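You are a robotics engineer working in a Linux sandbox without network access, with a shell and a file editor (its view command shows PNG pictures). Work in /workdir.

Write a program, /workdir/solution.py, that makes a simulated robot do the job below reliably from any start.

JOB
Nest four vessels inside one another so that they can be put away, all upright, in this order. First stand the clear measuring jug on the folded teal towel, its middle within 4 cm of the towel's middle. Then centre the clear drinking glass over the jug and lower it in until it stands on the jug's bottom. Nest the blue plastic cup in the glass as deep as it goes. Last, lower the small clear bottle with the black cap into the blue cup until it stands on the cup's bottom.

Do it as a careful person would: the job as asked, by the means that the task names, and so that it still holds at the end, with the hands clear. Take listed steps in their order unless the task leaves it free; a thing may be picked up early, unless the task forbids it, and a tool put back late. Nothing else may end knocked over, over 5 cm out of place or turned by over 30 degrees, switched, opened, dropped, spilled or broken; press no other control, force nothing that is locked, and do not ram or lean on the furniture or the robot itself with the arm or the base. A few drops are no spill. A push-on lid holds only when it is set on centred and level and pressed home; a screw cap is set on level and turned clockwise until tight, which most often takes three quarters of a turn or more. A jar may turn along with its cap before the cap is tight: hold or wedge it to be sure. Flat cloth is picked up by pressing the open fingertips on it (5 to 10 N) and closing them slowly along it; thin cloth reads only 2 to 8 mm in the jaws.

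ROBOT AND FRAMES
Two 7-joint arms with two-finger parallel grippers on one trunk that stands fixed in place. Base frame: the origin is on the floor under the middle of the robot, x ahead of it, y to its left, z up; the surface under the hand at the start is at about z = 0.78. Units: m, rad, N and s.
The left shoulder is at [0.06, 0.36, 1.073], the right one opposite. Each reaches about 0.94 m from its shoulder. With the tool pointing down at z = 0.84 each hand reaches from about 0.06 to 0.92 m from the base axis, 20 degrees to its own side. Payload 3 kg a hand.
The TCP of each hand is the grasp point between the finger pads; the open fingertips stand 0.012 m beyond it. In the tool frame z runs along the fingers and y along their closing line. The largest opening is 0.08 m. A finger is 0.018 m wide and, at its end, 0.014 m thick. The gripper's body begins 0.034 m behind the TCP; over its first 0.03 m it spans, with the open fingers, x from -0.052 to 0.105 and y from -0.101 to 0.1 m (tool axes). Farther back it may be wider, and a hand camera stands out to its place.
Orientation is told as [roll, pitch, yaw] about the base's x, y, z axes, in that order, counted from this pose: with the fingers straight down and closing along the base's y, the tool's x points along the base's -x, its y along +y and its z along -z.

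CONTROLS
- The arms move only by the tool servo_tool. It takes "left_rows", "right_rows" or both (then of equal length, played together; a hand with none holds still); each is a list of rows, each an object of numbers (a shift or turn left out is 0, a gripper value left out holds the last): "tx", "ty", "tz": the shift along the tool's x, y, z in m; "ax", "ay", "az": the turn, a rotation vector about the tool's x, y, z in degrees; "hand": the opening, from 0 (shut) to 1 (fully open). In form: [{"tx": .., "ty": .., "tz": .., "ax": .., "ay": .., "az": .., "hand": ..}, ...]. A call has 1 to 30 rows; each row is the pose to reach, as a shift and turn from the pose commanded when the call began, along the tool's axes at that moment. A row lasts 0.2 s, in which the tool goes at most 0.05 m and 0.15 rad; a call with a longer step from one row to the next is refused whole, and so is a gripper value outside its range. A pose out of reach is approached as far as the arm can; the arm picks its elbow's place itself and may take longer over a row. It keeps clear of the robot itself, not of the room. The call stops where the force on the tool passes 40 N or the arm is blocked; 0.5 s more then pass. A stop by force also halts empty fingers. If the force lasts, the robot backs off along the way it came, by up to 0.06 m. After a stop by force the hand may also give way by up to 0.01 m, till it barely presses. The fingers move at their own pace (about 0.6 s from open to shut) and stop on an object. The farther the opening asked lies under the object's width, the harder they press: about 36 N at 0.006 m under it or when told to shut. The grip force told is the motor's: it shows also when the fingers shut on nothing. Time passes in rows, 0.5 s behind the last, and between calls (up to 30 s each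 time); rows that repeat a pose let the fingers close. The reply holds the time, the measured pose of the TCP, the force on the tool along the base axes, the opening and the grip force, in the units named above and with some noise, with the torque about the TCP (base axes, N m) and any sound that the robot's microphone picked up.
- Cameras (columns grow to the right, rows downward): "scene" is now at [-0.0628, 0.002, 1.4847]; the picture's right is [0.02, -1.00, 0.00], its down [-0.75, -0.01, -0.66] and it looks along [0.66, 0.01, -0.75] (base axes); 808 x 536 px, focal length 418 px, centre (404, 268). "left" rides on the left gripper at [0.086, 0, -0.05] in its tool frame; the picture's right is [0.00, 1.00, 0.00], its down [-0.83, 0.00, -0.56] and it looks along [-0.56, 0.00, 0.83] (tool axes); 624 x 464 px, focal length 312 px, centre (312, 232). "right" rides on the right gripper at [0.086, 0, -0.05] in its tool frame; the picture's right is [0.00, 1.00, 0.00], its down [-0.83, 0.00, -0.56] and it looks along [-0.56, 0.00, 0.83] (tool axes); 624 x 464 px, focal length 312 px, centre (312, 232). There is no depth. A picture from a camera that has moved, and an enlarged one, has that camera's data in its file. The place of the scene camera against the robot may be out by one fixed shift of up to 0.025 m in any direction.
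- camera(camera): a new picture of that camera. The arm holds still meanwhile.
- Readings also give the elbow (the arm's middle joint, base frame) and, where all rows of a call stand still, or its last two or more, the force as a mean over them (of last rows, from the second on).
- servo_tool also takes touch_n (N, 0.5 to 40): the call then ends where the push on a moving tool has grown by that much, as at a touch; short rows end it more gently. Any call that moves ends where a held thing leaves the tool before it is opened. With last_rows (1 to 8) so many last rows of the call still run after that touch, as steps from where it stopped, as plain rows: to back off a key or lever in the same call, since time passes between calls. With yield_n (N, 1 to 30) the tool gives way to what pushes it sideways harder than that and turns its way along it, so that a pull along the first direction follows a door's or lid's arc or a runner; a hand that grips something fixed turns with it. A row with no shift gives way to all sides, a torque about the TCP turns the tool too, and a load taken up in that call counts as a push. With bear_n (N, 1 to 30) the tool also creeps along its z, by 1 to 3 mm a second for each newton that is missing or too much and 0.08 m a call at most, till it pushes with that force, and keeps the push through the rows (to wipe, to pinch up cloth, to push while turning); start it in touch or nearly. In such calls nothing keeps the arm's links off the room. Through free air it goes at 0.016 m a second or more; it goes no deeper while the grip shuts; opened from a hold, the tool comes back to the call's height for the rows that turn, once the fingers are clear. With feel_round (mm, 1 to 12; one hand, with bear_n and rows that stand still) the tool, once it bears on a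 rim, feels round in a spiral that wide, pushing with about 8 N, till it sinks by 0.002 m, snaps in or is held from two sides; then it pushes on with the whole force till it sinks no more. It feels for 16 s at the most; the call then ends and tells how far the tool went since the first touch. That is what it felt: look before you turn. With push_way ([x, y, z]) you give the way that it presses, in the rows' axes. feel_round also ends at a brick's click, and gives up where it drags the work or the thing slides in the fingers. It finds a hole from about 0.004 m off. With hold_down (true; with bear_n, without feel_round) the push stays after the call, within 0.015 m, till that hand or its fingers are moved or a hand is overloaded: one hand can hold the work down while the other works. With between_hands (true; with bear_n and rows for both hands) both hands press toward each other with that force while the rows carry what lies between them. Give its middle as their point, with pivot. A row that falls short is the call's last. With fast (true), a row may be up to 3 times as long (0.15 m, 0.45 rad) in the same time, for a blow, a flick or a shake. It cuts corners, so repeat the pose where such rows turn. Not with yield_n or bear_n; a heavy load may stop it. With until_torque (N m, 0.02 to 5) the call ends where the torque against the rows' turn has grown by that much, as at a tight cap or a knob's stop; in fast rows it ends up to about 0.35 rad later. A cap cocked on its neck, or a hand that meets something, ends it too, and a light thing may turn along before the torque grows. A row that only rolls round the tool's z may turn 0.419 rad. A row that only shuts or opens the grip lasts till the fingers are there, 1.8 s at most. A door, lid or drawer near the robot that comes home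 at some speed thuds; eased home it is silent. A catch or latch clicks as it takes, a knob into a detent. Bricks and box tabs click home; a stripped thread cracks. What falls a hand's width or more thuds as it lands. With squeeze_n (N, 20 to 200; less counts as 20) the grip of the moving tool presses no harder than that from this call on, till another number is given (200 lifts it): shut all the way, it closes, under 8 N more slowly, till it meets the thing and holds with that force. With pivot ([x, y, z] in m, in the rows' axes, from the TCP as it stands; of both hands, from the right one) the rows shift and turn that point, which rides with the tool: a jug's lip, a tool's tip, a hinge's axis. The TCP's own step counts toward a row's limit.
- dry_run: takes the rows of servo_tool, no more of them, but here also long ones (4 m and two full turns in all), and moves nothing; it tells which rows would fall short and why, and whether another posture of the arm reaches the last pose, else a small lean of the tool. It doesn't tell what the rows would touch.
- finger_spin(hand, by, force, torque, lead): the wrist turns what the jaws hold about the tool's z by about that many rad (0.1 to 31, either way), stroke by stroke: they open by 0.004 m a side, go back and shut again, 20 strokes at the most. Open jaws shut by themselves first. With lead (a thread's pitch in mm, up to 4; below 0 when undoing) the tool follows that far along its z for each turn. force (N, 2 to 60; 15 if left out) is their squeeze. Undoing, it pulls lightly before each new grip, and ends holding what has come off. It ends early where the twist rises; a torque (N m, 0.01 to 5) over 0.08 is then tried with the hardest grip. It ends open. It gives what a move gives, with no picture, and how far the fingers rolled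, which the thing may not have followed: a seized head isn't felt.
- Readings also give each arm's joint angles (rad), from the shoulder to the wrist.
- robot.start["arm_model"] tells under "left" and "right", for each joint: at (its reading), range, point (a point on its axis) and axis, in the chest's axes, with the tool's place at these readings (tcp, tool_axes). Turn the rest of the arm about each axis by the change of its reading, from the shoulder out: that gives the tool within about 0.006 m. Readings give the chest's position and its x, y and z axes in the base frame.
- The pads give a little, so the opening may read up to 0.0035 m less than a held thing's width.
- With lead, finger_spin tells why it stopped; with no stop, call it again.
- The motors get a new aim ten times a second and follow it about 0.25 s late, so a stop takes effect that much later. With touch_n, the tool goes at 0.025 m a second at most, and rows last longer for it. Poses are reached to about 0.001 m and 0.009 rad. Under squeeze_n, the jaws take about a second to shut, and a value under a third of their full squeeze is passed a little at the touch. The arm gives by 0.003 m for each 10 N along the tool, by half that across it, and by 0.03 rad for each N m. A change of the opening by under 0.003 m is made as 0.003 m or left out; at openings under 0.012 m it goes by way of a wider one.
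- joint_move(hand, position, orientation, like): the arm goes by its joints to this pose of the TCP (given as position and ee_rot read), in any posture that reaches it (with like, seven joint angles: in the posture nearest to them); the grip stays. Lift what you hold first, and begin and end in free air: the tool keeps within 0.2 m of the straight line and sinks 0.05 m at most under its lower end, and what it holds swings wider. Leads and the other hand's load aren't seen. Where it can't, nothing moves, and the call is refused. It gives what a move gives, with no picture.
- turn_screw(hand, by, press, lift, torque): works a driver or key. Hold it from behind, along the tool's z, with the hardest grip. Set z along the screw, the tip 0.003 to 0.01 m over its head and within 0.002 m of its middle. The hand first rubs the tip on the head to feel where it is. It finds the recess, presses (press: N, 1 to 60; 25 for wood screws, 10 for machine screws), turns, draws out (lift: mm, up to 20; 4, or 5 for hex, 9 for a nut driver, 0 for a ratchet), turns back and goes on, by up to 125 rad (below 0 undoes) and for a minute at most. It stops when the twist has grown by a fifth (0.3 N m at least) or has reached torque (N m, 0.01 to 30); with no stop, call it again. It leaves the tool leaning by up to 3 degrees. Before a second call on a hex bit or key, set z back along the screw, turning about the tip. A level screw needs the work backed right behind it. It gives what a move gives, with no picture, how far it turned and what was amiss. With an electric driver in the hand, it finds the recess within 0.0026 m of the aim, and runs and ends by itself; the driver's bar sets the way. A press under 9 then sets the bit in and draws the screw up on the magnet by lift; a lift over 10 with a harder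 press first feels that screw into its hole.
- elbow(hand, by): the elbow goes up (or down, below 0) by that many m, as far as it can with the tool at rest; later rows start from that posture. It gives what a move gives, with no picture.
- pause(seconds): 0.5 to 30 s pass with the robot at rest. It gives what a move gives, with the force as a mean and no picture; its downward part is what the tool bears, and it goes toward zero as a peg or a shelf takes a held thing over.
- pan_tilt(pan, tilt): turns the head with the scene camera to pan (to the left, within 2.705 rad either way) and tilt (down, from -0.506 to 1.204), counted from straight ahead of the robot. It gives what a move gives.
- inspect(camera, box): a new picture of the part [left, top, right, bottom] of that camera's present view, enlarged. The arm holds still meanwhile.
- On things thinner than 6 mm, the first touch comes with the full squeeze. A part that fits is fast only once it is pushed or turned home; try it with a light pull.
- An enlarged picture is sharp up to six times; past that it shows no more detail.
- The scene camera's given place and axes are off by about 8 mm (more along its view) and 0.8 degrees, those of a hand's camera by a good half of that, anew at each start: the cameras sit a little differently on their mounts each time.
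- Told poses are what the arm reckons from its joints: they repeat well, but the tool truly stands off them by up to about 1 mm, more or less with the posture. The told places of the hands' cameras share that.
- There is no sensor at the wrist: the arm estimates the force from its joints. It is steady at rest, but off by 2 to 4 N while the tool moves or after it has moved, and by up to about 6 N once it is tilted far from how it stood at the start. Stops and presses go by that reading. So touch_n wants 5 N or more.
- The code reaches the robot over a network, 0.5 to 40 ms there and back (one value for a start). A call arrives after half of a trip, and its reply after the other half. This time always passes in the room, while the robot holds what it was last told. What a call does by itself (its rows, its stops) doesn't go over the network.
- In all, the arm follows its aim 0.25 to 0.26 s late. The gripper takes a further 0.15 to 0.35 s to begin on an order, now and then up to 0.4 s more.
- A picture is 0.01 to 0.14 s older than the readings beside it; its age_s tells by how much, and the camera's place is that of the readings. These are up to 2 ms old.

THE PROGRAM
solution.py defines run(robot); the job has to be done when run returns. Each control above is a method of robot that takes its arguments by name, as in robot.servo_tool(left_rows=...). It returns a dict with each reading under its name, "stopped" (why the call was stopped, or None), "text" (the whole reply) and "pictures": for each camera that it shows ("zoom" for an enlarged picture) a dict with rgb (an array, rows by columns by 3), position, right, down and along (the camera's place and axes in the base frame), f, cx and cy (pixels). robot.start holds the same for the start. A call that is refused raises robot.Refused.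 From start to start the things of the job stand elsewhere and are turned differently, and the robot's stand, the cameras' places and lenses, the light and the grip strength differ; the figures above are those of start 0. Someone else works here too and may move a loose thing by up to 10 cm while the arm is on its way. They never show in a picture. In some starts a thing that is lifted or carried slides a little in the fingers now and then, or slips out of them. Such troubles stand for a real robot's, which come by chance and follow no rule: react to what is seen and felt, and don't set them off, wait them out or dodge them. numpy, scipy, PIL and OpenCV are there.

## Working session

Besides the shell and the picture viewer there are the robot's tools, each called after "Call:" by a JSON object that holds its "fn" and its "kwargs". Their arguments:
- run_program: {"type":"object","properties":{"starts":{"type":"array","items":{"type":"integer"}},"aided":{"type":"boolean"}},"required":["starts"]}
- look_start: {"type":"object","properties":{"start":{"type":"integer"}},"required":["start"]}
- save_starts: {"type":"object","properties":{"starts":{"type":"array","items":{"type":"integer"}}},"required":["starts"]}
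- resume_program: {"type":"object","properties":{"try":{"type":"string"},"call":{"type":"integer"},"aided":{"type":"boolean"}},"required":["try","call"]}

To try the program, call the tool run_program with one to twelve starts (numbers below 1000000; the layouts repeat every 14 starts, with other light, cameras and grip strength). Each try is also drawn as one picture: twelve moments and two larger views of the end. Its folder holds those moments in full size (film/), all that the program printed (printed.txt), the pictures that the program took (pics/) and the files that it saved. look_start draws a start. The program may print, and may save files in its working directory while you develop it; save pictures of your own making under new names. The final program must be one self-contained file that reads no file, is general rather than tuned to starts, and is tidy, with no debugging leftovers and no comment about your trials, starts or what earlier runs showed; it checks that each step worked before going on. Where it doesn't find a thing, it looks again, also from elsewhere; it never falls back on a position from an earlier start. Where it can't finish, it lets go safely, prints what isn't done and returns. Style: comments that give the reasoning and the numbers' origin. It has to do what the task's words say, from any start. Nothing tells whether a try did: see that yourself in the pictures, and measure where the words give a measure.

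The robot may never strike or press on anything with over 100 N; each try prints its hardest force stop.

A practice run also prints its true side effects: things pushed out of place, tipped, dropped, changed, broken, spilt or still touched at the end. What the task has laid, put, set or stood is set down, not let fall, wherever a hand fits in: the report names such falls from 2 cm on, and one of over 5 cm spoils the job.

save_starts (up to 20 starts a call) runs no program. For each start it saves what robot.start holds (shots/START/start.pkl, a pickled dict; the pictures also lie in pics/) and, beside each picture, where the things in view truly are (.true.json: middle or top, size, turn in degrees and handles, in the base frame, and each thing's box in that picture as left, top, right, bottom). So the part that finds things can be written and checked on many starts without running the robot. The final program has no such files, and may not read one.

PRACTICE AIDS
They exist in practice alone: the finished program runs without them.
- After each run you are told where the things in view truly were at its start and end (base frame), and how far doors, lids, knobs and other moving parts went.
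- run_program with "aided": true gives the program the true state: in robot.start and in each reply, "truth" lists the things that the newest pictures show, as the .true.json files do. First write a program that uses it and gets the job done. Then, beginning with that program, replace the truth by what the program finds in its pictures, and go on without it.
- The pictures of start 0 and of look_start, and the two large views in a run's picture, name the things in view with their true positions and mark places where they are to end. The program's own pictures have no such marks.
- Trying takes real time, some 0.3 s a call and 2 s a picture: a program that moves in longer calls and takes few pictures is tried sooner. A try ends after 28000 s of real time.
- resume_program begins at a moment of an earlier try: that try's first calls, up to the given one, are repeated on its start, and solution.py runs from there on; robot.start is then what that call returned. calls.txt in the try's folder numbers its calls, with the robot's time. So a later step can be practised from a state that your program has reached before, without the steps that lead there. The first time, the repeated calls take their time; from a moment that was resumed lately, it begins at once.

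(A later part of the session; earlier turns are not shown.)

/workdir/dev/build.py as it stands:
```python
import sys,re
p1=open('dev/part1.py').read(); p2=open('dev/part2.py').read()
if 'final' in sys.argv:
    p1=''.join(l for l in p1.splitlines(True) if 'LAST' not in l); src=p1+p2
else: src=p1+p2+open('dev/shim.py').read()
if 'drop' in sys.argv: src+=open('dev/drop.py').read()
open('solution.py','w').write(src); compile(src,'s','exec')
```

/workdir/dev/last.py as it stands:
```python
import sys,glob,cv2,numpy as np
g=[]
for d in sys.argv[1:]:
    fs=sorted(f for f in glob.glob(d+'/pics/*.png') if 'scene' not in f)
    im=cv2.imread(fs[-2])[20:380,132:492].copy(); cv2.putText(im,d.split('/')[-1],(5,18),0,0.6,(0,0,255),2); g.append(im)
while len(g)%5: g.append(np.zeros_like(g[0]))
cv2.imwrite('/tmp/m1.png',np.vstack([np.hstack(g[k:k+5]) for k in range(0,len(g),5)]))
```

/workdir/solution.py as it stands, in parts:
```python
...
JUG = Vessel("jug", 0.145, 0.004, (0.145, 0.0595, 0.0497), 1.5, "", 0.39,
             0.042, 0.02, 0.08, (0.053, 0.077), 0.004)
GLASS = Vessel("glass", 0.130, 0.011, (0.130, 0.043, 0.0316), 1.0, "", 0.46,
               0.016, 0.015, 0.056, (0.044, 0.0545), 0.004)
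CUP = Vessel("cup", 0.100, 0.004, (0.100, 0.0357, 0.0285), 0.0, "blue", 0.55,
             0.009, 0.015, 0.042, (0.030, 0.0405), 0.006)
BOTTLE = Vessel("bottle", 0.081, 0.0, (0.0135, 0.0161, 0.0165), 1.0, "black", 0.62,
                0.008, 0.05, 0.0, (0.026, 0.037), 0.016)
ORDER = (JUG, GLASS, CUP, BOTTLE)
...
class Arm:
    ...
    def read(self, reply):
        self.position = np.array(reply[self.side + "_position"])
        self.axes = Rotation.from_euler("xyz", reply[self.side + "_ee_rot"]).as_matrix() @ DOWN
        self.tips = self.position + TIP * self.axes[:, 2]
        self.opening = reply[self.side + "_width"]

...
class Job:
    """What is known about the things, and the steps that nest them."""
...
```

Call:
{"fn": "run_program", "kwargs": {"starts": [0,1,2,3,4,5,6,7,8,9,10,11]}}

```text
start 0: the program ran to its end; ended at 304 s after 197 calls; force stops 0; side effects: none; picture: runs/038_start0/film.png
truly, at the start (base frame, m): measuring jug middle [0.685, 0.391, 0.852], turned -56.0 degrees; folded hand towel middle [0.658, 0.138, 0.807], turned -89.0 degrees; tooth glass middle [0.803, -0.355, 0.845], turned 21.0 degrees; plastic cup middle [0.677, -0.446, 0.83], turned 33.0 degrees; travel bottle middle [0.66, -0.35, 0.819], turned -180.0 degrees; travel bottle cap middle [0.66, -0.35, 0.854], turned 180.0 degrees
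truly, at the end (base frame, m): measuring jug middle [0.654, 0.125, 0.908], turned -86.0 degrees; folded hand towel middle [0.658, 0.137, 0.807], turned -89.0 degrees; tooth glass middle [0.652, 0.139, 0.904], turned 62.0 degrees; plastic cup middle [0.652, 0.139, 0.9], turned 84.0 degrees; travel bottle cap middle [0.652, 0.14, 0.928], turned 100.0 degrees
truly, parts that move: dryer switch slides from 0 (shut) to 12 (open) mm: 0 at the start, 0 to 0 on the way, 0 at the end; left top drawer slides from 0 (shut) to 380 (open) mm: 0 at the start, 0 to 0 on the way, 0 at the end; thursday lid turns from 0 (shut) to 115 (open) degrees: -0 at the start, -0 to -0 on the way, -0 at the end; friday lid turns from 0 (shut) to 115 (open) degrees: -0 at the start, -0 to -0 on the way, -0 at the end; wednesday lid turns from 0 (shut) to 115 (open) degrees: -0 at the start, -0 to -0 on the way, -0 at the end; saturday lid turns from 0 (shut) to 115 (open) degrees: -0 at the start, -0 to -0 on the way, -0 at the end; tuesday lid turns from 0 (shut) to 115 (open) degrees: -0 at the start, -0 to -0 on the way, -0 at the end; sunday lid turns from 0 (shut) to 115 (open) degrees: -0 at the start, -0 to -0 on the way, -0 at the end
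The bottle slipped out of the fingers.
Done: bottle in cup in glass in jug, on the towel.

start 1: the program ran to its end; ended at 290 s after 196 calls; force stops 0; side effects: none; picture: runs/038_start1/film.png
truly, at the start (base frame, m): measuring jug middle [0.755, 0.417, 0.852], turned -155.0 degrees; folded hand towel middle [0.769, 0.016, 0.807], turned -30.0 degrees; tooth glass middle [0.882, -0.259, 0.845], turned -38.0 degrees; plastic cup middle [0.758, -0.419, 0.83], turned 8.0 degrees; travel bottle middle [0.76, -0.3, 0.819], turned -180.0 degrees
truly, at the end (base frame, m): measuring jug middle [0.743, 0.013, 0.908], turned 159.0 degrees; folded hand towel middle [0.77, 0.016, 0.807], turned -30.0 degrees; tooth glass middle [0.755, 0.008, 0.904], turned -22.0 degrees; plastic cup middle [0.755, 0.008, 0.9], turned 40.0 degrees
truly, parts that move: dryer switch slides from 0 (shut) to 12 (open) mm: 0 at the start, 0 to 0 on the way, 0 at the end; left top drawer slides from 0 (shut) to 380 (open) mm: 0 at the start, 0 to 0 on the way, 0 at the end; toothbrush button slides from 0 (shut) to 2 (open) mm: -0 at the start, -0 to -0 on the way, -0 at the end; monday lid turns from 0 (shut) to 115 (open) degrees: -0 at the start, -0 to -0 on the way, -0 at the end; tuesday lid turns from 0 (shut) to 115 (open) degrees: -0 at the start, -0 to -0 on the way, -0 at the end; wednesday lid turns from 0 (shut) to 115 (open) degrees: -0 at the start, -0 to -0 on the way, -0 at the end; thursday lid turns from 0 (shut) to 115 (open) degrees: -0 at the start, -0 to -0 on the way, -0 at the end; friday lid turns from 0 (shut) to 115 (open) degrees: -0 at the start, -0 to -0 on the way, -0 at the end
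The bottle slipped out of the fingers.
Done: bottle in cup in glass in jug, on the towel.

start 2: the program ran to its end; ended at 280 s after 183 calls; force stops 0; side effects: none; picture: runs/038_start2/film.png
truly, at the start (base frame, m): measuring jug middle [0.685, 0.456, 0.852], turned 107.0 degrees; folded hand towel middle [0.718, 0.049, 0.807], turned -124.0 degrees; tooth glass middle [0.645, -0.205, 0.845], turned -37.0 degrees; plastic cup middle [0.859, -0.266, 0.83], turned 86.0 degrees; travel bottle middle [0.71, -0.35, 0.819], turned 180.0 degrees; travel bottle cap middle [0.71, -0.35, 0.854], turned 180.0 degrees
truly, at the end (base frame, m): measuring jug middle [0.715, 0.053, 0.908], turned 88.0 degrees; folded hand towel middle [0.718, 0.049, 0.807], turned -124.0 degrees; tooth glass middle [0.718, 0.039, 0.904], turned -16.0 degrees; plastic cup middle [0.718, 0.039, 0.9], turned 116.0 degrees
truly, parts that move: dryer switch slides from 0 (shut) to 12 (open) mm: 0 at the start, 0 to 0 on the way, 0 at the end; left top drawer slides from 0 (shut) to 380 (open) mm: 0 at the start, 0 to 0 on the way, 0 at the end; monday lid turns from 0 (shut) to 115 (open) degrees: -0 at the start, -0 to -0 on the way, -0 at the end; tuesday lid turns from 0 (shut) to 115 (open) degrees: -0 at the start, -0 to -0 on the way, -0 at the end; toothbrush button slides from 0 (shut) to 2 (open) mm: -0 at the start, -0 to -0 on the way, -0 at the end; thursday lid turns from 0 (shut) to 115 (open) degrees: -0 at the start, -0 to -0 on the way, -0 at the end; friday lid turns from 0 (shut) to 115 (open) degrees: -0 at the start, -0 to -0 on the way, -0 at the end; saturday lid turns from 0 (shut) to 115 (open) degrees: -0 at the start, -0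 to -0 on the way, -0 at the end
The bottle slipped out of the fingers.
Done: bottle in cup in glass in jug, on the towel.

start 3: the program ran to its end; ended at 318 s after 212 calls; force stops 0; side effects: none; picture: runs/038_start3/film.png
truly, at the start (base frame, m): measuring jug middle [0.778, 0.449, 0.852], turned -80.0 degrees; folded hand towel middle [0.701, 0.055, 0.807], turned 85.0 degrees; tooth glass middle [0.667, -0.258, 0.845], turned -9.0 degrees; plastic cup middle [0.802, -0.32, 0.83], turned -81.0 degrees; travel bottle middle [0.71, -0.4, 0.819], turned -180.0 degrees; travel bottle cap middle [0.71, -0.4, 0.854], turned 180.0 degrees
truly, at the end (base frame, m): measuring jug middle [0.702, 0.046, 0.908], turned -93.0 degrees; folded hand towel middle [0.701, 0.055, 0.807], turned 85.0 degrees; tooth glass middle [0.7, 0.061, 0.904], turned 15.0 degrees; plastic cup middle [0.7, 0.061, 0.9], turned -49.0 degrees
truly, parts that move: dryer switch slides from 0 (shut) to 12 (open) mm: 0 at the start, 0 to 0 on the way, 0 at the end; left top drawer slides from 0 (shut) to 380 (open) mm: 0 at the start, 0 to 0 on the way, 0 at the end; toothbrush button slides from 0 (shut) to 2 (open) mm: -0 at the start, -0 to -0 on the way, -0 at the end; monday lid turns from 0 (shut) to 115 (open) degrees: -0 at the start, -0 to -0 on the way, -0 at the end; tuesday lid turns from 0 (shut) to 115 (open) degrees: -0 at the start, -0 to -0 on the way, -0 at the end; wednesday lid turns from 0 (shut) to 115 (open) degrees: -0 at the start, -0 to -0 on the way, -0 at the end; thursday lid turns from 0 (shut) to 115 (open) degrees: -0 at the start, -0 to -0 on the way, -0 at the end; friday lid turns from 0 (shut) to 115 (open) degrees: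 -0 at the start, -0 to -0 on the way, -0 at the end
The bottle slipped out of the fingers.
The bottle slipped out of the fingers.
Done: bottle in cup in glass in jug, on the towel.

start 4: the program ran to its end; ended at 284 s after 183 calls; force stops 0; side effects: none; picture: runs/038_start4/film.png
truly, at the start (base frame, m): measuring jug middle [0.732, 0.373, 0.852], turned 113.0 degrees; folded hand towel middle [0.692, 0.12, 0.807], turned -93.0 degrees; tooth glass middle [0.822, -0.208, 0.845], turned 97.0 degrees; plastic cup middle [0.794, -0.533, 0.83], turned -45.0 degrees; travel bottle middle [0.71, -0.35, 0.819], turned -180.0 degrees; travel bottle cap middle [0.71, -0.35, 0.854], turned 180.0 degrees
truly, at the end (base frame, m): measuring jug middle [0.683, 0.12, 0.908], turned 91.0 degrees; folded hand towel middle [0.692, 0.12, 0.807], turned -93.0 degrees; tooth glass middle [0.683, 0.106, 0.904], turned 123.0 degrees; plastic cup middle [0.683, 0.106, 0.9], turned 6.0 degrees
truly, parts that move: left top drawer slides from 0 (shut) to 380 (open) mm: 0 at the start, 0 to 0 on the way, 0 at the end; dryer switch slides from 0 (shut) to 12 (open) mm: 0 at the start, 0 to 0 on the way, 0 at the end; toothbrush button slides from 0 (shut) to 2 (open) mm: -0 at the start, -0 to -0 on the way, -0 at the end; tuesday lid turns from 0 (shut) to 115 (open) degrees: -0 at the start, -0 to -0 on the way, -0 at the end; wednesday lid turns from 0 (shut) to 115 (open) degrees: -0 at the start, -0 to -0 on the way, -0 at the end; thursday lid turns from 0 (shut) to 115 (open) degrees: -0 at the start, -0 to -0 on the way, -0 at the end; friday lid turns from 0 (shut) to 115 (open) degrees: -0 at the start, -0 to -0 on the way,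 -0 at the end; saturday lid turns from 0 (shut) to 115 (open) degrees: -0 at the start, -0 to -0 on the way, -0 at the end
The bottle slipped out of the fingers.
Done: bottle in cup in glass in jug, on the towel.

start 5: the program ran to its end; ended at 372 s after 249 calls; force stops 0; side effects: none; picture: runs/038_start5/film.png
truly, at the start (base frame, m): measuring jug middle [0.827, 0.288, 0.852], turned 170.0 degrees; folded hand towel middle [0.73, 0.004, 0.807], turned 175.0 degrees; tooth glass middle [0.804, -0.206, 0.845], turned 28.0 degrees; plastic cup middle [0.846, -0.404, 0.83], turned 179.0 degrees; travel bottle middle [0.71, -0.35, 0.819], turned -180.0 degrees; travel bottle cap middle [0.71, -0.35, 0.854], turned 180.0 degrees
truly, at the end (base frame, m): measuring jug middle [0.728, 0.007, 0.908], turned 107.0 degrees; folded hand towel middle [0.73, 0.004, 0.807], turned 175.0 degrees; tooth glass middle [0.736, -0.006, 0.904], turned 47.0 degrees; plastic cup middle [0.736, -0.006, 0.9], turned -141.0 degrees
truly, parts that move: dryer switch slides from 0 (shut) to 12 (open) mm: 0 at the start, 0 to 0 on the way, 0 at the end; toothbrush button slides from 0 (shut) to 2 (open) mm: -0 at the start, -0 to -0 on the way, -0 at the end; left top drawer slides from 0 (shut) to 380 (open) mm: 0 at the start, 0 to 0 on the way, 0 at the end; monday lid turns from 0 (shut) to 115 (open) degrees: -0 at the start, -0 to -0 on the way, -0 at the end; tuesday lid turns from 0 (shut) to 115 (open) degrees: -0 at the start, -0 to -0 on the way, -0 at the end; wednesday lid turns from 0 (shut) to 115 (open) degrees: -0 at the start, -0 to -0 on the way, -0 at the end; thursday lid turns from 0 (shut) to 115 (open) degrees: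 -0 at the start, -0 to -0 on the way, -0 at the end; friday lid turns from 0 (shut) to 115 (open) degrees: -0 at the start, -0 to -0 on the way, -0 at the end
The bottle slipped out of the fingers.
The bottle slipped out of the fingers.
Done: bottle in cup in glass in jug, on the towel.

start 6: the program ran to its end; ended at 385 s after 265 calls; force stops 0; side effects: none; picture: runs/038_start6/film.png
truly, at the start (base frame, m): measuring jug middle [0.606, 0.33, 0.852], turned -173.0 degrees; folded hand towel middle [0.654, 0.051, 0.807], turned -155.0 degrees; tooth glass middle [0.607, -0.249, 0.845], turned 110.0 degrees; plastic cup middle [0.791, -0.355, 0.83], turned -11.0 degrees; travel bottle middle [0.66, -0.35, 0.819], turned -180.0 degrees; travel bottle cap middle [0.66, -0.35, 0.854], turned 180.0 degrees
truly, at the end (base frame, m): measuring jug middle [0.652, 0.058, 0.908], turned 111.0 degrees; folded hand towel middle [0.654, 0.051, 0.807], turned -155.0 degrees; tooth glass middle [0.657, 0.045, 0.904], turned 134.0 degrees; plastic cup middle [0.657, 0.045, 0.9], turned 24.0 degrees
truly, parts that move: dryer switch slides from 0 (shut) to 12 (open) mm: 0 at the start, 0 to 0 on the way, 0 at the end; left top drawer slides from 0 (shut) to 380 (open) mm: 0 at the start, 0 to 0 on the way, 0 at the end; monday lid turns from 0 (shut) to 115 (open) degrees: -0 at the start, -0 to -0 on the way, -0 at the end; tuesday lid turns from 0 (shut) to 115 (open) degrees: -0 at the start, -0 to -0 on the way, -0 at the end; wednesday lid turns from 0 (shut) to 115 (open) degrees: -0 at the start, -0 to -0 on the way, -0 at the end; thursday lid turns from 0 (shut) to 115 (open) degrees: -0 at the start, -0 to -0 on the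 way, -0 at the end; sunday lid turns from 0 (shut) to 115 (open) degrees: -0 at the start, -0 to -0 on the way, -0 at the end; friday lid turns from 0 (shut) to 115 (open) degrees: -0 at the start, -0 to -0 on the way, -0 at the end
The bottle slipped out of the fingers.
The bottle slipped out of the fingers.
The bottle slipped out of the fingers.
Done: bottle in cup in glass in jug, on the towel.

start 7: the program ran to its end; ended at 206 s after 142 calls; force stops 0; side effects: none; picture: runs/038_start7/film.png
truly, at the start (base frame, m): measuring jug middle [0.661, 0.305, 0.852], turned 92.0 degrees; folded hand towel middle [0.721, -0.003, 0.807], turned -101.0 degrees; tooth glass middle [0.819, -0.23, 0.845], turned 79.0 degrees; plastic cup middle [0.693, -0.223, 0.83], turned -129.0 degrees; travel bottle middle [0.71, -0.4, 0.819], turned -180.0 degrees; travel bottle cap middle [0.71, -0.4, 0.854], turned 180.0 degrees
truly, at the end (base frame, m): measuring jug middle [0.712, 0.001, 0.908], turned 58.0 degrees; folded hand towel middle [0.721, -0.001, 0.807], turned -101.0 degrees; tooth glass middle [0.701, -0.01, 0.904], turned 69.0 degrees; plastic cup middle [0.701, -0.01, 0.9], turned -144.0 degrees; travel bottle middle [0.701, -0.012, 0.893], turned 116.0 degrees
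truly, parts that move: dryer switch slides from 0 (shut) to 12 (open) mm: 0 at the start, 0 to 0 on the way, 0 at the end; left top drawer slides from 0 (shut) to 380 (open) mm: 0 at the start, 0 to 0 on the way, 0 at the end; monday lid turns from 0 (shut) to 115 (open) degrees: -0 at the start, -0 to -0 on the way, -0 at the end; tuesday lid turns from 0 (shut) to 115 (open) degrees: -0 at the start, -0 to -0 on the way, -0 at the end; wednesday lid turns from 0 (shut) to 115 (open) degrees: -0 at the start, -0 to -0 on the way, -0 at the end; toothbrush button slides from 0 (shut) to 2 (open) mm: -0 at the start, -0 to -0 on the way, -0 at the end; thursday lid turns from 0 (shut) to 115 (open) degrees: -0 at the start, -0 to -0 on the way, -0 at the end; friday lid turns from 0 (shut) to 115 (open) degrees: -0 at the start, -0 to -0 on the way, -0 at the end
The bottle slipped out of the fingers.
Done: bottle in cup in glass in jug, on the towel.

start 8: the program ran to its end; ended at 214 s after 145 calls; force stops 0; side effects: none; picture: runs/038_start8/film.png
truly, at the start (base frame, m): measuring jug middle [0.771, 0.322, 0.852], turned 136.0 degrees; folded hand towel middle [0.803, 0.041, 0.807], turned 5.0 degrees; tooth glass middle [0.774, -0.195, 0.845], turned -109.0 degrees; plastic cup middle [0.87, -0.465, 0.83], turned 92.0 degrees; travel bottle middle [0.76, -0.35, 0.819], turned -180.0 degrees; travel bottle cap middle [0.76, -0.35, 0.854], turned 180.0 degrees
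truly, at the end (base frame, m): measuring jug middle [0.778, 0.045, 0.908], turned 116.0 degrees; folded hand towel middle [0.803, 0.041, 0.807], turned 5.0 degrees; tooth glass middle [0.784, 0.032, 0.904], turned -94.0 degrees; plastic cup middle [0.784, 0.032, 0.9], turned 126.0 degrees
truly, parts that move: dryer switch slides from 0 (shut) to 12 (open) mm: 0 at the start, 0 to 0 on the way, 0 at the end; toothbrush button slides from 0 (shut) to 2 (open) mm: -0 at the start, -0 to -0 on the way, -0 at the end; left top drawer slides from 0 (shut) to 380 (open) mm: 0 at the start, 0 to 0 on the way, 0 at the end; monday lid turns from 0 (shut) to 115 (open) degrees: -0 at the start, -0 to -0 on the way, -0 at the end; tuesday lid turns from 0 (shut) to 115 (open) degrees: -0 at the start, -0 to -0 on the way, -0 at the end; wednesday lid turns from 0 (shut) to 115 (open) degrees: -0 at the start, -0 to -0 on the way, -0 at the end; thursday lid turns from 0 (shut) to 115 (open) degrees: -0 at the start, -0 to -0 on the way, -0 at the end; friday lid turns from 0 (shut) to 115 (open) degrees: -0 at the start, -0 to -0 on the way, -0 at the end
The bottle slipped out of the fingers.
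Done: bottle in cup in glass in jug, on the towel.

start 9: the program ran to its end; ended at 280 s after 191 calls; force stops 0; side effects: none; picture: runs/038_start9/film.png
truly, at the start (base frame, m): measuring jug middle [0.687, 0.424, 0.852], turned -161.0 degrees; folded hand towel middle [0.733, 0.097, 0.807], turned 63.0 degrees; tooth glass middle [0.757, -0.197, 0.845], turned 51.0 degrees; plastic cup middle [0.811, -0.364, 0.83], turned 46.0 degrees; travel bottle middle [0.66, -0.35, 0.819], turned -180.0 degrees; travel bottle cap middle [0.66, -0.35, 0.854], turned 180.0 degrees
truly, at the end (base frame, m): measuring jug middle [0.709, 0.086, 0.908], turned 165.0 degrees; folded hand towel middle [0.733, 0.097, 0.807], turned 63.0 degrees; tooth glass middle [0.719, 0.078, 0.904], turned 67.0 degrees; plastic cup middle [0.719, 0.078, 0.9], turned 70.0 degrees
truly, parts that move: dryer switch slides from 0 (shut) to 12 (open) mm: 0 at the start, 0 to 0 on the way, 0 at the end; left top drawer slides from 0 (shut) to 380 (open) mm: 0 at the start, 0 to 0 on the way, 0 at the end; toothbrush button slides from 0 (shut) to 2 (open) mm: -0 at the start, -0 to -0 on the way, -0 at the end; monday lid turns from 0 (shut) to 115 (open) degrees: -0 at the start, -0 to -0 on the way, -0 at the end; tuesday lid turns from 0 (shut) to 115 (open) degrees: -0 at the start, -0 to -0 on the way, -0 at the end; wednesday lid turns from 0 (shut) to 115 (open) degrees: -0 at the start, -0 to -0 on the way, -0 at the end; thursday lid turns from 0 (shut) to 115 (open) degrees: -0 at the start, -0 to -0 on the way, -0 at the end; friday lid turns from 0 (shut) to 115 (open) degrees: -0 at the start, -0 to -0 on the way, -0 at the end
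The bottle slipped out of the fingers.
Done: bottle in cup in glass in jug, on the towel.

start 10: the program ran to its end; ended at 274 s after 183 calls; force stops 0; side effects: none; picture: runs/038_start10/film.png
truly, at the start (base frame, m): measuring jug middle [0.668, 0.31, 0.852], turned -42.0 degrees; folded hand towel middle [0.794, 0.028, 0.807], turned 179.0 degrees; tooth glass middle [0.794, -0.238, 0.845], turned -34.0 degrees; plastic cup middle [0.639, -0.315, 0.83], turned -16.0 degrees; travel bottle middle [0.71, -0.4, 0.819], turned -180.0 degrees
truly, at the end (base frame, m): measuring jug middle [0.783, 0.012, 0.908], turned -63.0 degrees; folded hand towel middle [0.795, 0.027, 0.807], turned 179.0 degrees; tooth glass middle [0.774, 0.023, 0.904], turned -16.0 degrees; plastic cup middle [0.774, 0.023, 0.9], turned 9.0 degrees
truly, parts that move: dryer switch slides from 0 (shut) to 12 (open) mm: 0 at the start, 0 to 0 on the way, 0 at the end; left top drawer slides from 0 (shut) to 380 (open) mm: 0 at the start, 0 to 0 on the way, 0 at the end; monday lid turns from 0 (shut) to 115 (open) degrees: -0 at the start, -0 to -0 on the way, -0 at the end; tuesday lid turns from 0 (shut) to 115 (open) degrees: -0 at the start, -0 to -0 on the way, -0 at the end; toothbrush button slides from 0 (shut) to 2 (open) mm: -0 at the start, -0 to -0 on the way, -0 at the end; wednesday lid turns from 0 (shut) to 115 (open) degrees: -0 at the start, -0 to -0 on the way, -0 at the end; thursday lid turns from 0 (shut) to 115 (open) degrees: -0 at the start, -0 to -0 on the way, -0 at the end; friday lid turns from 0 (shut) to 115 (open) degrees: -0 at the start, -0 to -0 on the way, -0 at the end
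The bottle slipped out of the fingers.
Done: bottle in cup in glass in jug, on the towel.

start 11: the program ran to its end; ended at 277 s after 183 calls; force stops 0; side effects: none; picture: runs/038_start11/film.png
truly, at the start (base frame, m): measuring jug middle [0.746, 0.492, 0.852], turned 166.0 degrees; folded hand towel middle [0.748, 0.102, 0.807], turned -105.0 degrees; tooth glass middle [0.65, -0.17, 0.845], turned -145.0 degrees; plastic cup middle [0.687, -0.538, 0.83], turned -47.0 degrees; travel bottle middle [0.71, -0.4, 0.819], turned -180.0 degrees; travel bottle cap middle [0.71, -0.4, 0.854], turned 180.0 degrees
truly, at the end (base frame, m): measuring jug middle [0.731, 0.103, 0.908], turned 114.0 degrees; folded hand towel middle [0.748, 0.102, 0.807], turned -105.0 degrees; tooth glass middle [0.733, 0.088, 0.904], turned -128.0 degrees; plastic cup middle [0.733, 0.088, 0.9], turned 3.0 degrees
truly, parts that move: dryer switch slides from 0 (shut) to 12 (open) mm: 0 at the start, 0 to 0 on the way, 0 at the end; left top drawer slides from 0 (shut) to 380 (open) mm: 0 at the start, 0 to 0 on the way, 0 at the end; toothbrush button slides from 0 (shut) to 2 (open) mm: -0 at the start, -0 to -0 on the way, -0 at the end; monday lid turns from 0 (shut) to 115 (open) degrees: -0 at the start, -0 to -0 on the way, -0 at the end; tuesday lid turns from 0 (shut) to 115 (open) degrees: -0 at the start, -0 to -0 on the way, -0 at the end; wednesday lid turns from 0 (shut) to 115 (open) degrees: -0 at the start, -0 to -0 on the way, -0 at the end; thursday lid turns from 0 (shut) to 115 (open) degrees: -0 at the start, -0 to -0 on the way, -0 at the end; friday lid turns from 0 (shut) to 115 (open) degrees: -0 at the start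, -0 to -0 on the way, -0 at the end
The bottle slipped out of the fingers.
Done: bottle in cup in glass in jug, on the towel.
```

```bash
cd /workdir && grep -h "see fallen\|DROP" runs/038_start{0,1,2,3,4,5,6,7,8,9,10,11}/log.txt; python3 dev/last.py runs/038_start* && cp /tmp/m1.png /tmp/m038.png && python3 dev/last.py runs/034_start* && cp /tmp/m1.png /tmp/m034.png
```

```text
DROP far [0.8419, -0.45, 0.868] tw -74 roll 4
   see fallen 6 [0.811, -0.4001, 0.804] 111 score 0.64
   see fallen 2 [0.8124, -0.3988, 0.804] 110 score 0.72
   see fallen 2 [0.6599, -0.3473, 0.804] 268 score 0.74
DROP far [0.8437, -0.4706, 0.868] tw -84 roll 4
   see fallen 6 [0.8699, -0.4266, 0.804] 84 score 0.52
   see fallen 2 [0.8699, -0.4271, 0.804] 84 score 0.65
   see fallen 2 [0.7586, -0.3012, 0.804] 275 score 0.70
DROP far [0.8432, -0.4736, 0.868] tw 96 roll -8
   see fallen 6 [0.8387, -0.5235, 0.804] 270 score 0.60
   see fallen 2 [0.8387, -0.5226, 0.804] 271 score 0.70
   see fallen 2 [0.7085, -0.3469, 0.804] 270 score 0.69
DROP from 0.13 tw 52 lean 9
   see fallen 6 [0.8519, -0.5821, 0.804] 194 score 0.55
   see fallen 2 [0.8534, -0.5816, 0.804] 191 score 0.73
   see fallen 2 [0.7112, -0.401, 0.804] 266 score 0.72
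   see fallen 6 [0.705, -0.4151, 0.804] 265 score 0.59
   see fallen 2 [0.7045, -0.4161, 0.804] 265 score 0.73
DROP from 0.11 tw 22 lean 16
   see fallen 6 [0.88, -0.3987, 0.804] 346 score 0.60
   see fallen 2 [0.8766, -0.3997, 0.804] 347 score 0.61
   see fallen 2 [0.7097, -0.3474, 0.804] 269 score 0.72
DROP from 0.13 tw 8 lean 10
   see fallen 6 [0.6699, -0.3256, 0.804] 115 score 0.56
   see fallen 2 [0.6699, -0.327, 0.804] 113 score 0.72
   see fallen 2 [0.7114, -0.3505, 0.804] 272 score 0.67
   see fallen 6 [0.7517, -0.2663, 0.804] 64 score 0.61
   see fallen 2 [0.7494, -0.2659, 0.804] 65 score 0.71
   see fallen 2 [0.7051, -0.3562, 0.804] 271 score 0.66
DROP far [0.8472, -0.3382, 0.868] tw 91 roll -4
   see fallen 6 [0.8317, -0.3894, 0.804] 258 score 0.52
   see fallen 2 [0.8302, -0.3899, 0.804] 259 score 0.73
   see fallen 6 [0.8349, -0.3949, 0.804] 260 score 0.49
   see fallen 2 [0.8324, -0.3944, 0.804] 260 score 0.74
   see fallen 6 [0.7465, -0.378, 0.804] 246 score 0.61
   see fallen 2 [0.7441, -0.3775, 0.804] 246 score 0.69
   see fallen 2 [0.6604, -0.3483, 0.804] 271 score 0.69
DROP far [0.8337, -0.3026, 0.868] tw -96 roll 4
DROP far [0.8139, -0.3851, 0.868] tw -85 roll 4
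DROP from 0.10 tw -42 lean 13
   see fallen 6 None 203 score 0.46
   see fallen 6 [0.8051, -0.4061, 0.804] 205 score 0.51
   see fallen 2 [0.8075, -0.4046, 0.804] 203 score 0.69
   see fallen 2 [0.6601, -0.3464, 0.804] 270 score 0.73
DROP far [0.8226, -0.3048, 0.868] tw 97 roll -4
   see fallen 6 [0.8297, -0.3605, 0.804] 275 score 0.65
   see fallen 2 [0.8282, -0.3574, 0.804] 275 score 0.71
   see fallen 2 [0.7115, -0.3988, 0.804] 267 score 0.74
DROP far [0.8192, -0.3025, 0.868] tw 74 roll -4
   see fallen 6 [0.7878, -0.3422, 0.804] 245 score 0.53
   see fallen 2 [0.7893, -0.3437, 0.804] 245 score 0.63
   see fallen 2 [0.7098, -0.3947, 0.804] 265 score 0.72
```

View /tmp/m038.png

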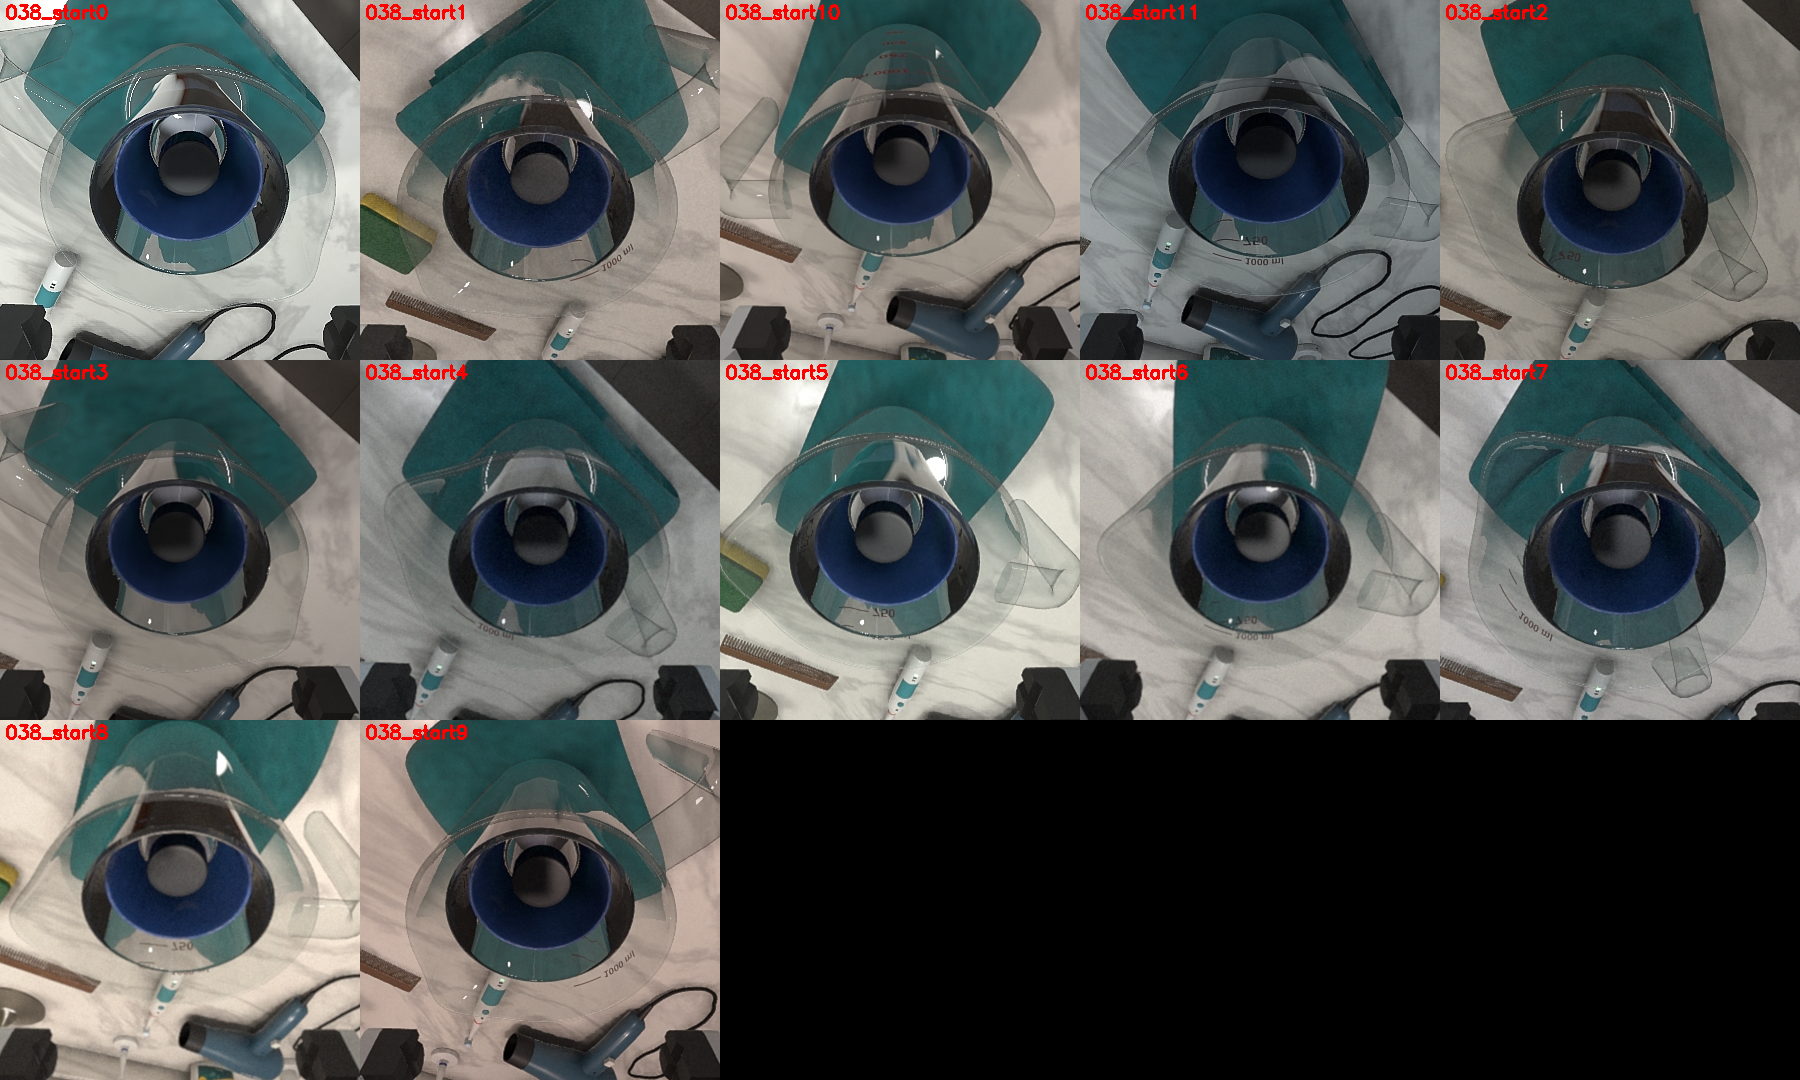

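```bash
cd /workdir && cat dev/resume82.py; sed -n 120,160p runs/037_start9/log.txt; grep -n "" runs/037_start9/calls.txt | sed -n 95,125p | cut -c1-160; grep -n "camera\|see towel\|handle\|see " runs/037_start9/log.txt | head -50
```

```text
# ---- development only: take up a try whose first three vessels are nested ----
_survey = Job.survey
def _sv(self, vessels):
    if vessels is not ORDER: return _survey(self, vessels)
    _survey(self, [])
    self.nester, self.handle, self.standing = self.arms[1], np.radians(163), 3
    self.tops = {JUG: np.array([0.786, 0.066, 0.98]), GLASS: np.array([0.787, 0.065, 0.969]),
                 CUP: np.array([0.787, 0.065, 0.95]), BOTTLE: np.array([0.708, -0.35, 0.861])}
Job.survey = _sv
   see cup 1 0.006 [0.7193, 0.0815, 0.95] score 0.92
right go [0.6588, -0.3487, 1.03] tw 0 lean 0.0/0.0 err [0.1, -0.1, 1.1] tipz 1.0311 w 0.0794 F [-0.8, 0.1, -1.5] t 133.5 
   picture right
   see bottle 1 0.13 [0.6587, -0.3493, 0.861] score 0.95
right go [0.6587, -0.3493, 0.906] tw 0 lean 0.0/0.0 err [0.8, 0.4, -0.3] tipz 0.9057 w 0.0794 F [0.0, 1.1, -0.4] t 134.9 
   picture right
   see bottle 1 0.02 [0.661, -0.3489, 0.861] score 0.92
right fingers 0.05 tipz 0.9055 -> 0.0494 F [1.1, 1.0, -1.0] t 136.1 
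right go [0.661, -0.3489, 0.873] tw 0 lean 0.0/0.0 err [-0.3, 0.5, 0.1] tipz 0.8731 w 0.0494 F [0.7, 1.2, 1.4] t 137.0 
right go [0.661, -0.3489, 0.853] tw 0 lean 0.0/0.0 err [-0.1, -0.4, 0.0] tipz 0.8530 w 0.0494 F [0.4, 1.0, 1.1] t 138.4 
   picture right
   see bottle 1 0.02 [0.6603, -0.3488, 0.861] score 0.91
right fingers 0.0 tipz 0.8530 -> 0.0315 F [0.5, 0.7, 0.8] t 140.3 
DROP far [0.8369, -0.4448, 0.868] tw -91 roll 4
right go [0.661, -0.3489, 0.94] tw 0 lean 0.0/0.0 err [0.2, -0.1, -0.6] tipz 0.9394 w 0.0315 F [-0.2, 0.7, -2.0] t 141.4 
right go [0.8369, -0.4448, 0.928] tw -91 lean 42.0/42.0 roll 4 err [-0.8, -0.2, 0.7] tipz 0.9286 w 0.0315 F [-1.5, 1.0, -2.2] t 144.7 
right go [0.8369, -0.4448, 0.868] tw -91 lean 42.0/42.0 roll 4 err [0.0, 0.1, -0.4] tipz 0.8677 w 0.0315 F [-0.4, 0.2, -3.7] t 146.2 
right fingers 0.06 tipz 0.8678 -> 0.0597 F [-0.4, 0.2, -2.8] t 147.3 
right fingers 0.0 tipz 0.9344 -> 0.0597 F [-0.7, 0.0, -2.1] t 151.1 
right fingers 0.0 tipz 0.9345 -> 0.0 F [-0.9, -0.1, -2.4] t 152.4 
right go [0.8404, -0.3846, 0.9645] tw -95 lean 42.3/76.8 err [-1.6, -2.8, -19.9] tipz 0.9395 w 0.0 F [1.4, 1.0, -2.2] t 153.5 
right go [0.8395, -0.3849, 1.03] tw -95 lean 42.3/76.8 err [-2.2, -3.6, -83.5] tipz 0.9415 w 0.0 F [0.3, -0.1, -2.1] t 154.2 
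right go [0.7229, 0.0835, 1.03] tw 0 lean 0.0/5.0 err [-1.0, 0.6, 0.1] tipz 1.0301 w 0.0 F [-0.2, 1.0, -1.0] t 158.5 
right fingers 0.08 tipz 1.0305 -> 0.0798 F [0.2, 1.6, -1.3] t 159.8 
   picture right
right go [0.7175, 0.054, 1.08] tw 0 lean 0.0/3.5 err [0.6, 0.3, -0.6] tipz 1.0794 w 0.0798 F [-0.2, 0.4, -0.2] t 160.8 
   picture right
   see jug 2 0.02 [0.7227, 0.0834, 0.98] score 0.54
   handle 165
   see glass 2 0.025 [0.7184, 0.0806, 0.9701] score 0.76
   see glass 1 0.006 [0.7197, 0.0812, 0.969] score 0.69
   see cup 2 0.025 [0.7191, 0.0817, 0.9487] score 0.91
   see cup 1 0.006 [0.7189, 0.0814, 0.95] score 0.92
   see bottle 2 0.025 None score 0.34
right go [0.661, -0.3489, 1.03] tw 0 lean 0.0/0.0 err [-0.7, -1.0, 0.6] tipz 1.0306 w 0.0798 F [0.0, 1.7, -0.4] t 164.4 
   picture right
   see bottle 1 0.13 None score 0.39
left go [0.62, 0.2, 1.16] tw 0 lean 0.0/0.0 err [0.4, 0.5, 0.6] tipz 1.1606 w 0.0802 F [-0.1, -0.1, 0.2] t 167.0 
   picture left
left go [0.62, 0.35, 1.16] tw 0 lean 0.0/0.0 err [0.2, -1.6, -1.5] tipz 1.1585 w 0.0802 F [-1.2, -0.6, -1.6] t 169.1 
   picture left
95:95 140.3 s servo_tool
96:96 141.4 s servo_tool
97:97 144.7 s servo_tool
98:98 146.2 s servo_tool
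99:99 147.3 s servo_tool
100:100 149.8 s pause
101:101 151.1 s servo_tool
102:102 152.4 s servo_tool
103:103 153.5 s servo_tool
104:104 154.2 s servo_tool
105:105 158.5 s servo_tool
106:106 159.8 s servo_tool
107:107 159.8 s camera
108:108 160.8 s servo_tool
109:109 160.8 s camera
110:110 164.4 s servo_tool
111:111 164.4 s camera
112:112 167.0 s servo_tool
113:113 167.0 s camera
114:114 169.1 s servo_tool
115:115 169.2 s camera
116:116 170.5 s servo_tool
117:117 170.5 s camera
118:118 172.3 s servo_tool
119:119 172.3 s camera
120:120 173.7 s servo_tool
121:121 173.7 s camera
122:122 175.0 s servo_tool
123:123 175.0 s camera
124:124 181.0 s servo_tool
125:125 181.1 s camera
7:   camera [0.0019, -0.0022, -0.0068, -0.0066, 0.0006, 0.0001]
14:   camera [0.0001, 0.0004, -0.0033, -0.0016, -0.0078, -0.0042]
15:   see jug 6 (0.25, 0.7) [0.7041, 0.4296, 0.925] score 0.62
16:   see glass 6 (0.25, 0.7) [0.7564, -0.1946, 0.91] score 0.59
17:   see cup 6 (0.25, 0.7) [0.8109, -0.3627, 0.88] score 0.86
18:   see bottle 6 (0.25, 0.7) [0.6588, -0.3487, 0.861] score 0.88
19:   see towel [0.7305, 0.0945, 0.835] score 0.82
22:   see jug 1 0.13 [0.7025, 0.4291, 0.925] score 0.69
25:   handle 199
28:   see jug 1 0.02 [0.7024, 0.4284, 0.925] score 0.60
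33:   see jug 1 0.02 [0.7022, 0.4286, 0.925] score 0.66
38:   see towel [0.7347, 0.0977, 0.835] score 0.59
50:   see jug 2 0.02 [0.7219, 0.0842, 0.98] score 0.47
51:   handle 165
52:   see towel [0.7241, 0.0897, 0.835] score 0.71
55:   see glass 1 0.13 [0.7553, -0.1953, 0.91] score 0.83
58:   see glass 1 0.02 [0.7583, -0.1959, 0.91] score 0.73
63:   see glass 1 0.02 [0.7562, -0.1963, 0.91] score 0.60
68:   see jug 1 0.015 None score 0.32
71:   see jug 1 0.015 [0.7218, 0.0843, 0.98] score 0.53
84:   see jug 2 0.02 [0.7229, 0.0836, 0.98] score 0.51
85:   handle 165
86:   see glass 2 0.025 [0.7187, 0.0814, 0.9706] score 0.77
87:   see glass 1 0.006 [0.7195, 0.0819, 0.969] score 0.73
90:   see cup 1 0.13 [0.8091, -0.3623, 0.88] score 0.97
93:   see cup 1 0.02 [0.8099, -0.3635, 0.88] score 0.96
98:   see cup 1 0.02 [0.8132, -0.3632, 0.88] score 0.63
103:   see jug 1 0.015 [0.7243, 0.0831, 0.98] score 0.43
115:   see jug 2 0.02 [0.7229, 0.0835, 0.98] score 0.49
116:   handle 165
117:   see glass 2 0.025 [0.7189, 0.0805, 0.9707] score 0.74
118:   see glass 1 0.006 [0.7202, 0.0813, 0.969] score 0.69
119:   see cup 2 0.025 [0.719, 0.0811, 0.9499] score 0.92
120:   see cup 1 0.006 [0.7193, 0.0815, 0.95] score 0.92
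123:   see bottle 1 0.13 [0.6587, -0.3493, 0.861] score 0.95
126:   see bottle 1 0.02 [0.661, -0.3489, 0.861] score 0.92
131:   see bottle 1 0.02 [0.6603, -0.3488, 0.861] score 0.91
147:   see jug 2 0.02 [0.7227, 0.0834, 0.98] score 0.54
148:   handle 165
149:   see glass 2 0.025 [0.7184, 0.0806, 0.9701] score 0.76
150:   see glass 1 0.006 [0.7197, 0.0812, 0.969] score 0.69
151:   see cup 2 0.025 [0.7191, 0.0817, 0.9487] score 0.91
152:   see cup 1 0.006 [0.7189, 0.0814, 0.95] score 0.92
153:   see bottle 2 0.025 None score 0.34
156:   see bottle 1 0.13 None score 0.39
169:   see bottle 6 (0.25, 0.7) None score 0.33
170:   see fallen 6 None 84 score 0.42
183:   see bottle 6 (0.25, 0.7) None score 0.36
184:   see fallen 6 None 85 score 0.40
197:   see bottle 6 (0.25, 0.7) None score 0.36
```

View /tmp/m034.png

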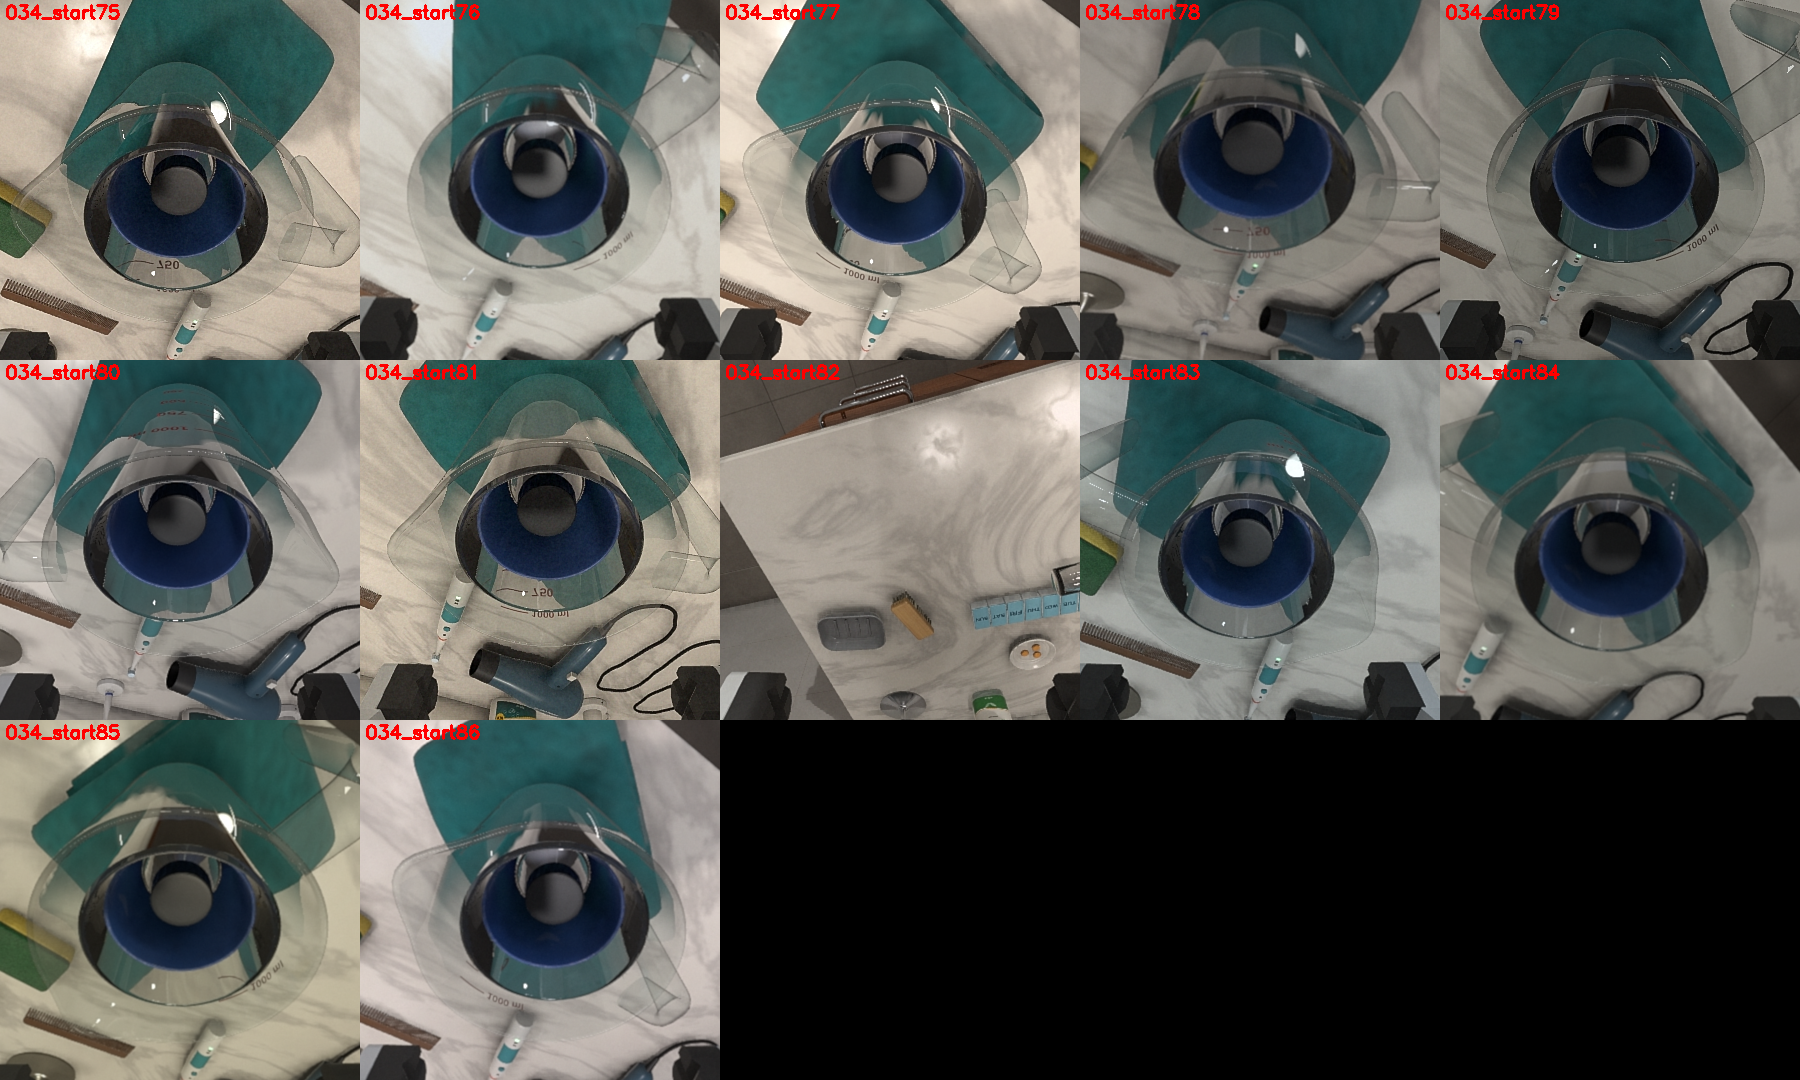

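```bash
cd /workdir && python3 dev/build.py && cat >> solution.py <<'E'

# ---- development only: take up a try whose first three vessels are nested ----
_survey = Job.survey
def _sv(self, vessels):
    if vessels is not ORDER: return _survey(self, vessels)
    _survey(self, [])
    self.nester, self.handle, self.standing = self.arms[1], np.radians(165), 3
    self.tops = {JUG: np.array([0.7227, 0.0834, 0.98]), GLASS: np.array([0.7197, 0.0812, 0.969]),
                 CUP: np.array([0.7189, 0.0814, 0.95]), BOTTLE: np.array([0.661, -0.3489, 0.861])}
Job.survey = _sv
E
python3 -c "compile(open('solution.py').read(),'s','exec')"
```

```text
(no output)
```

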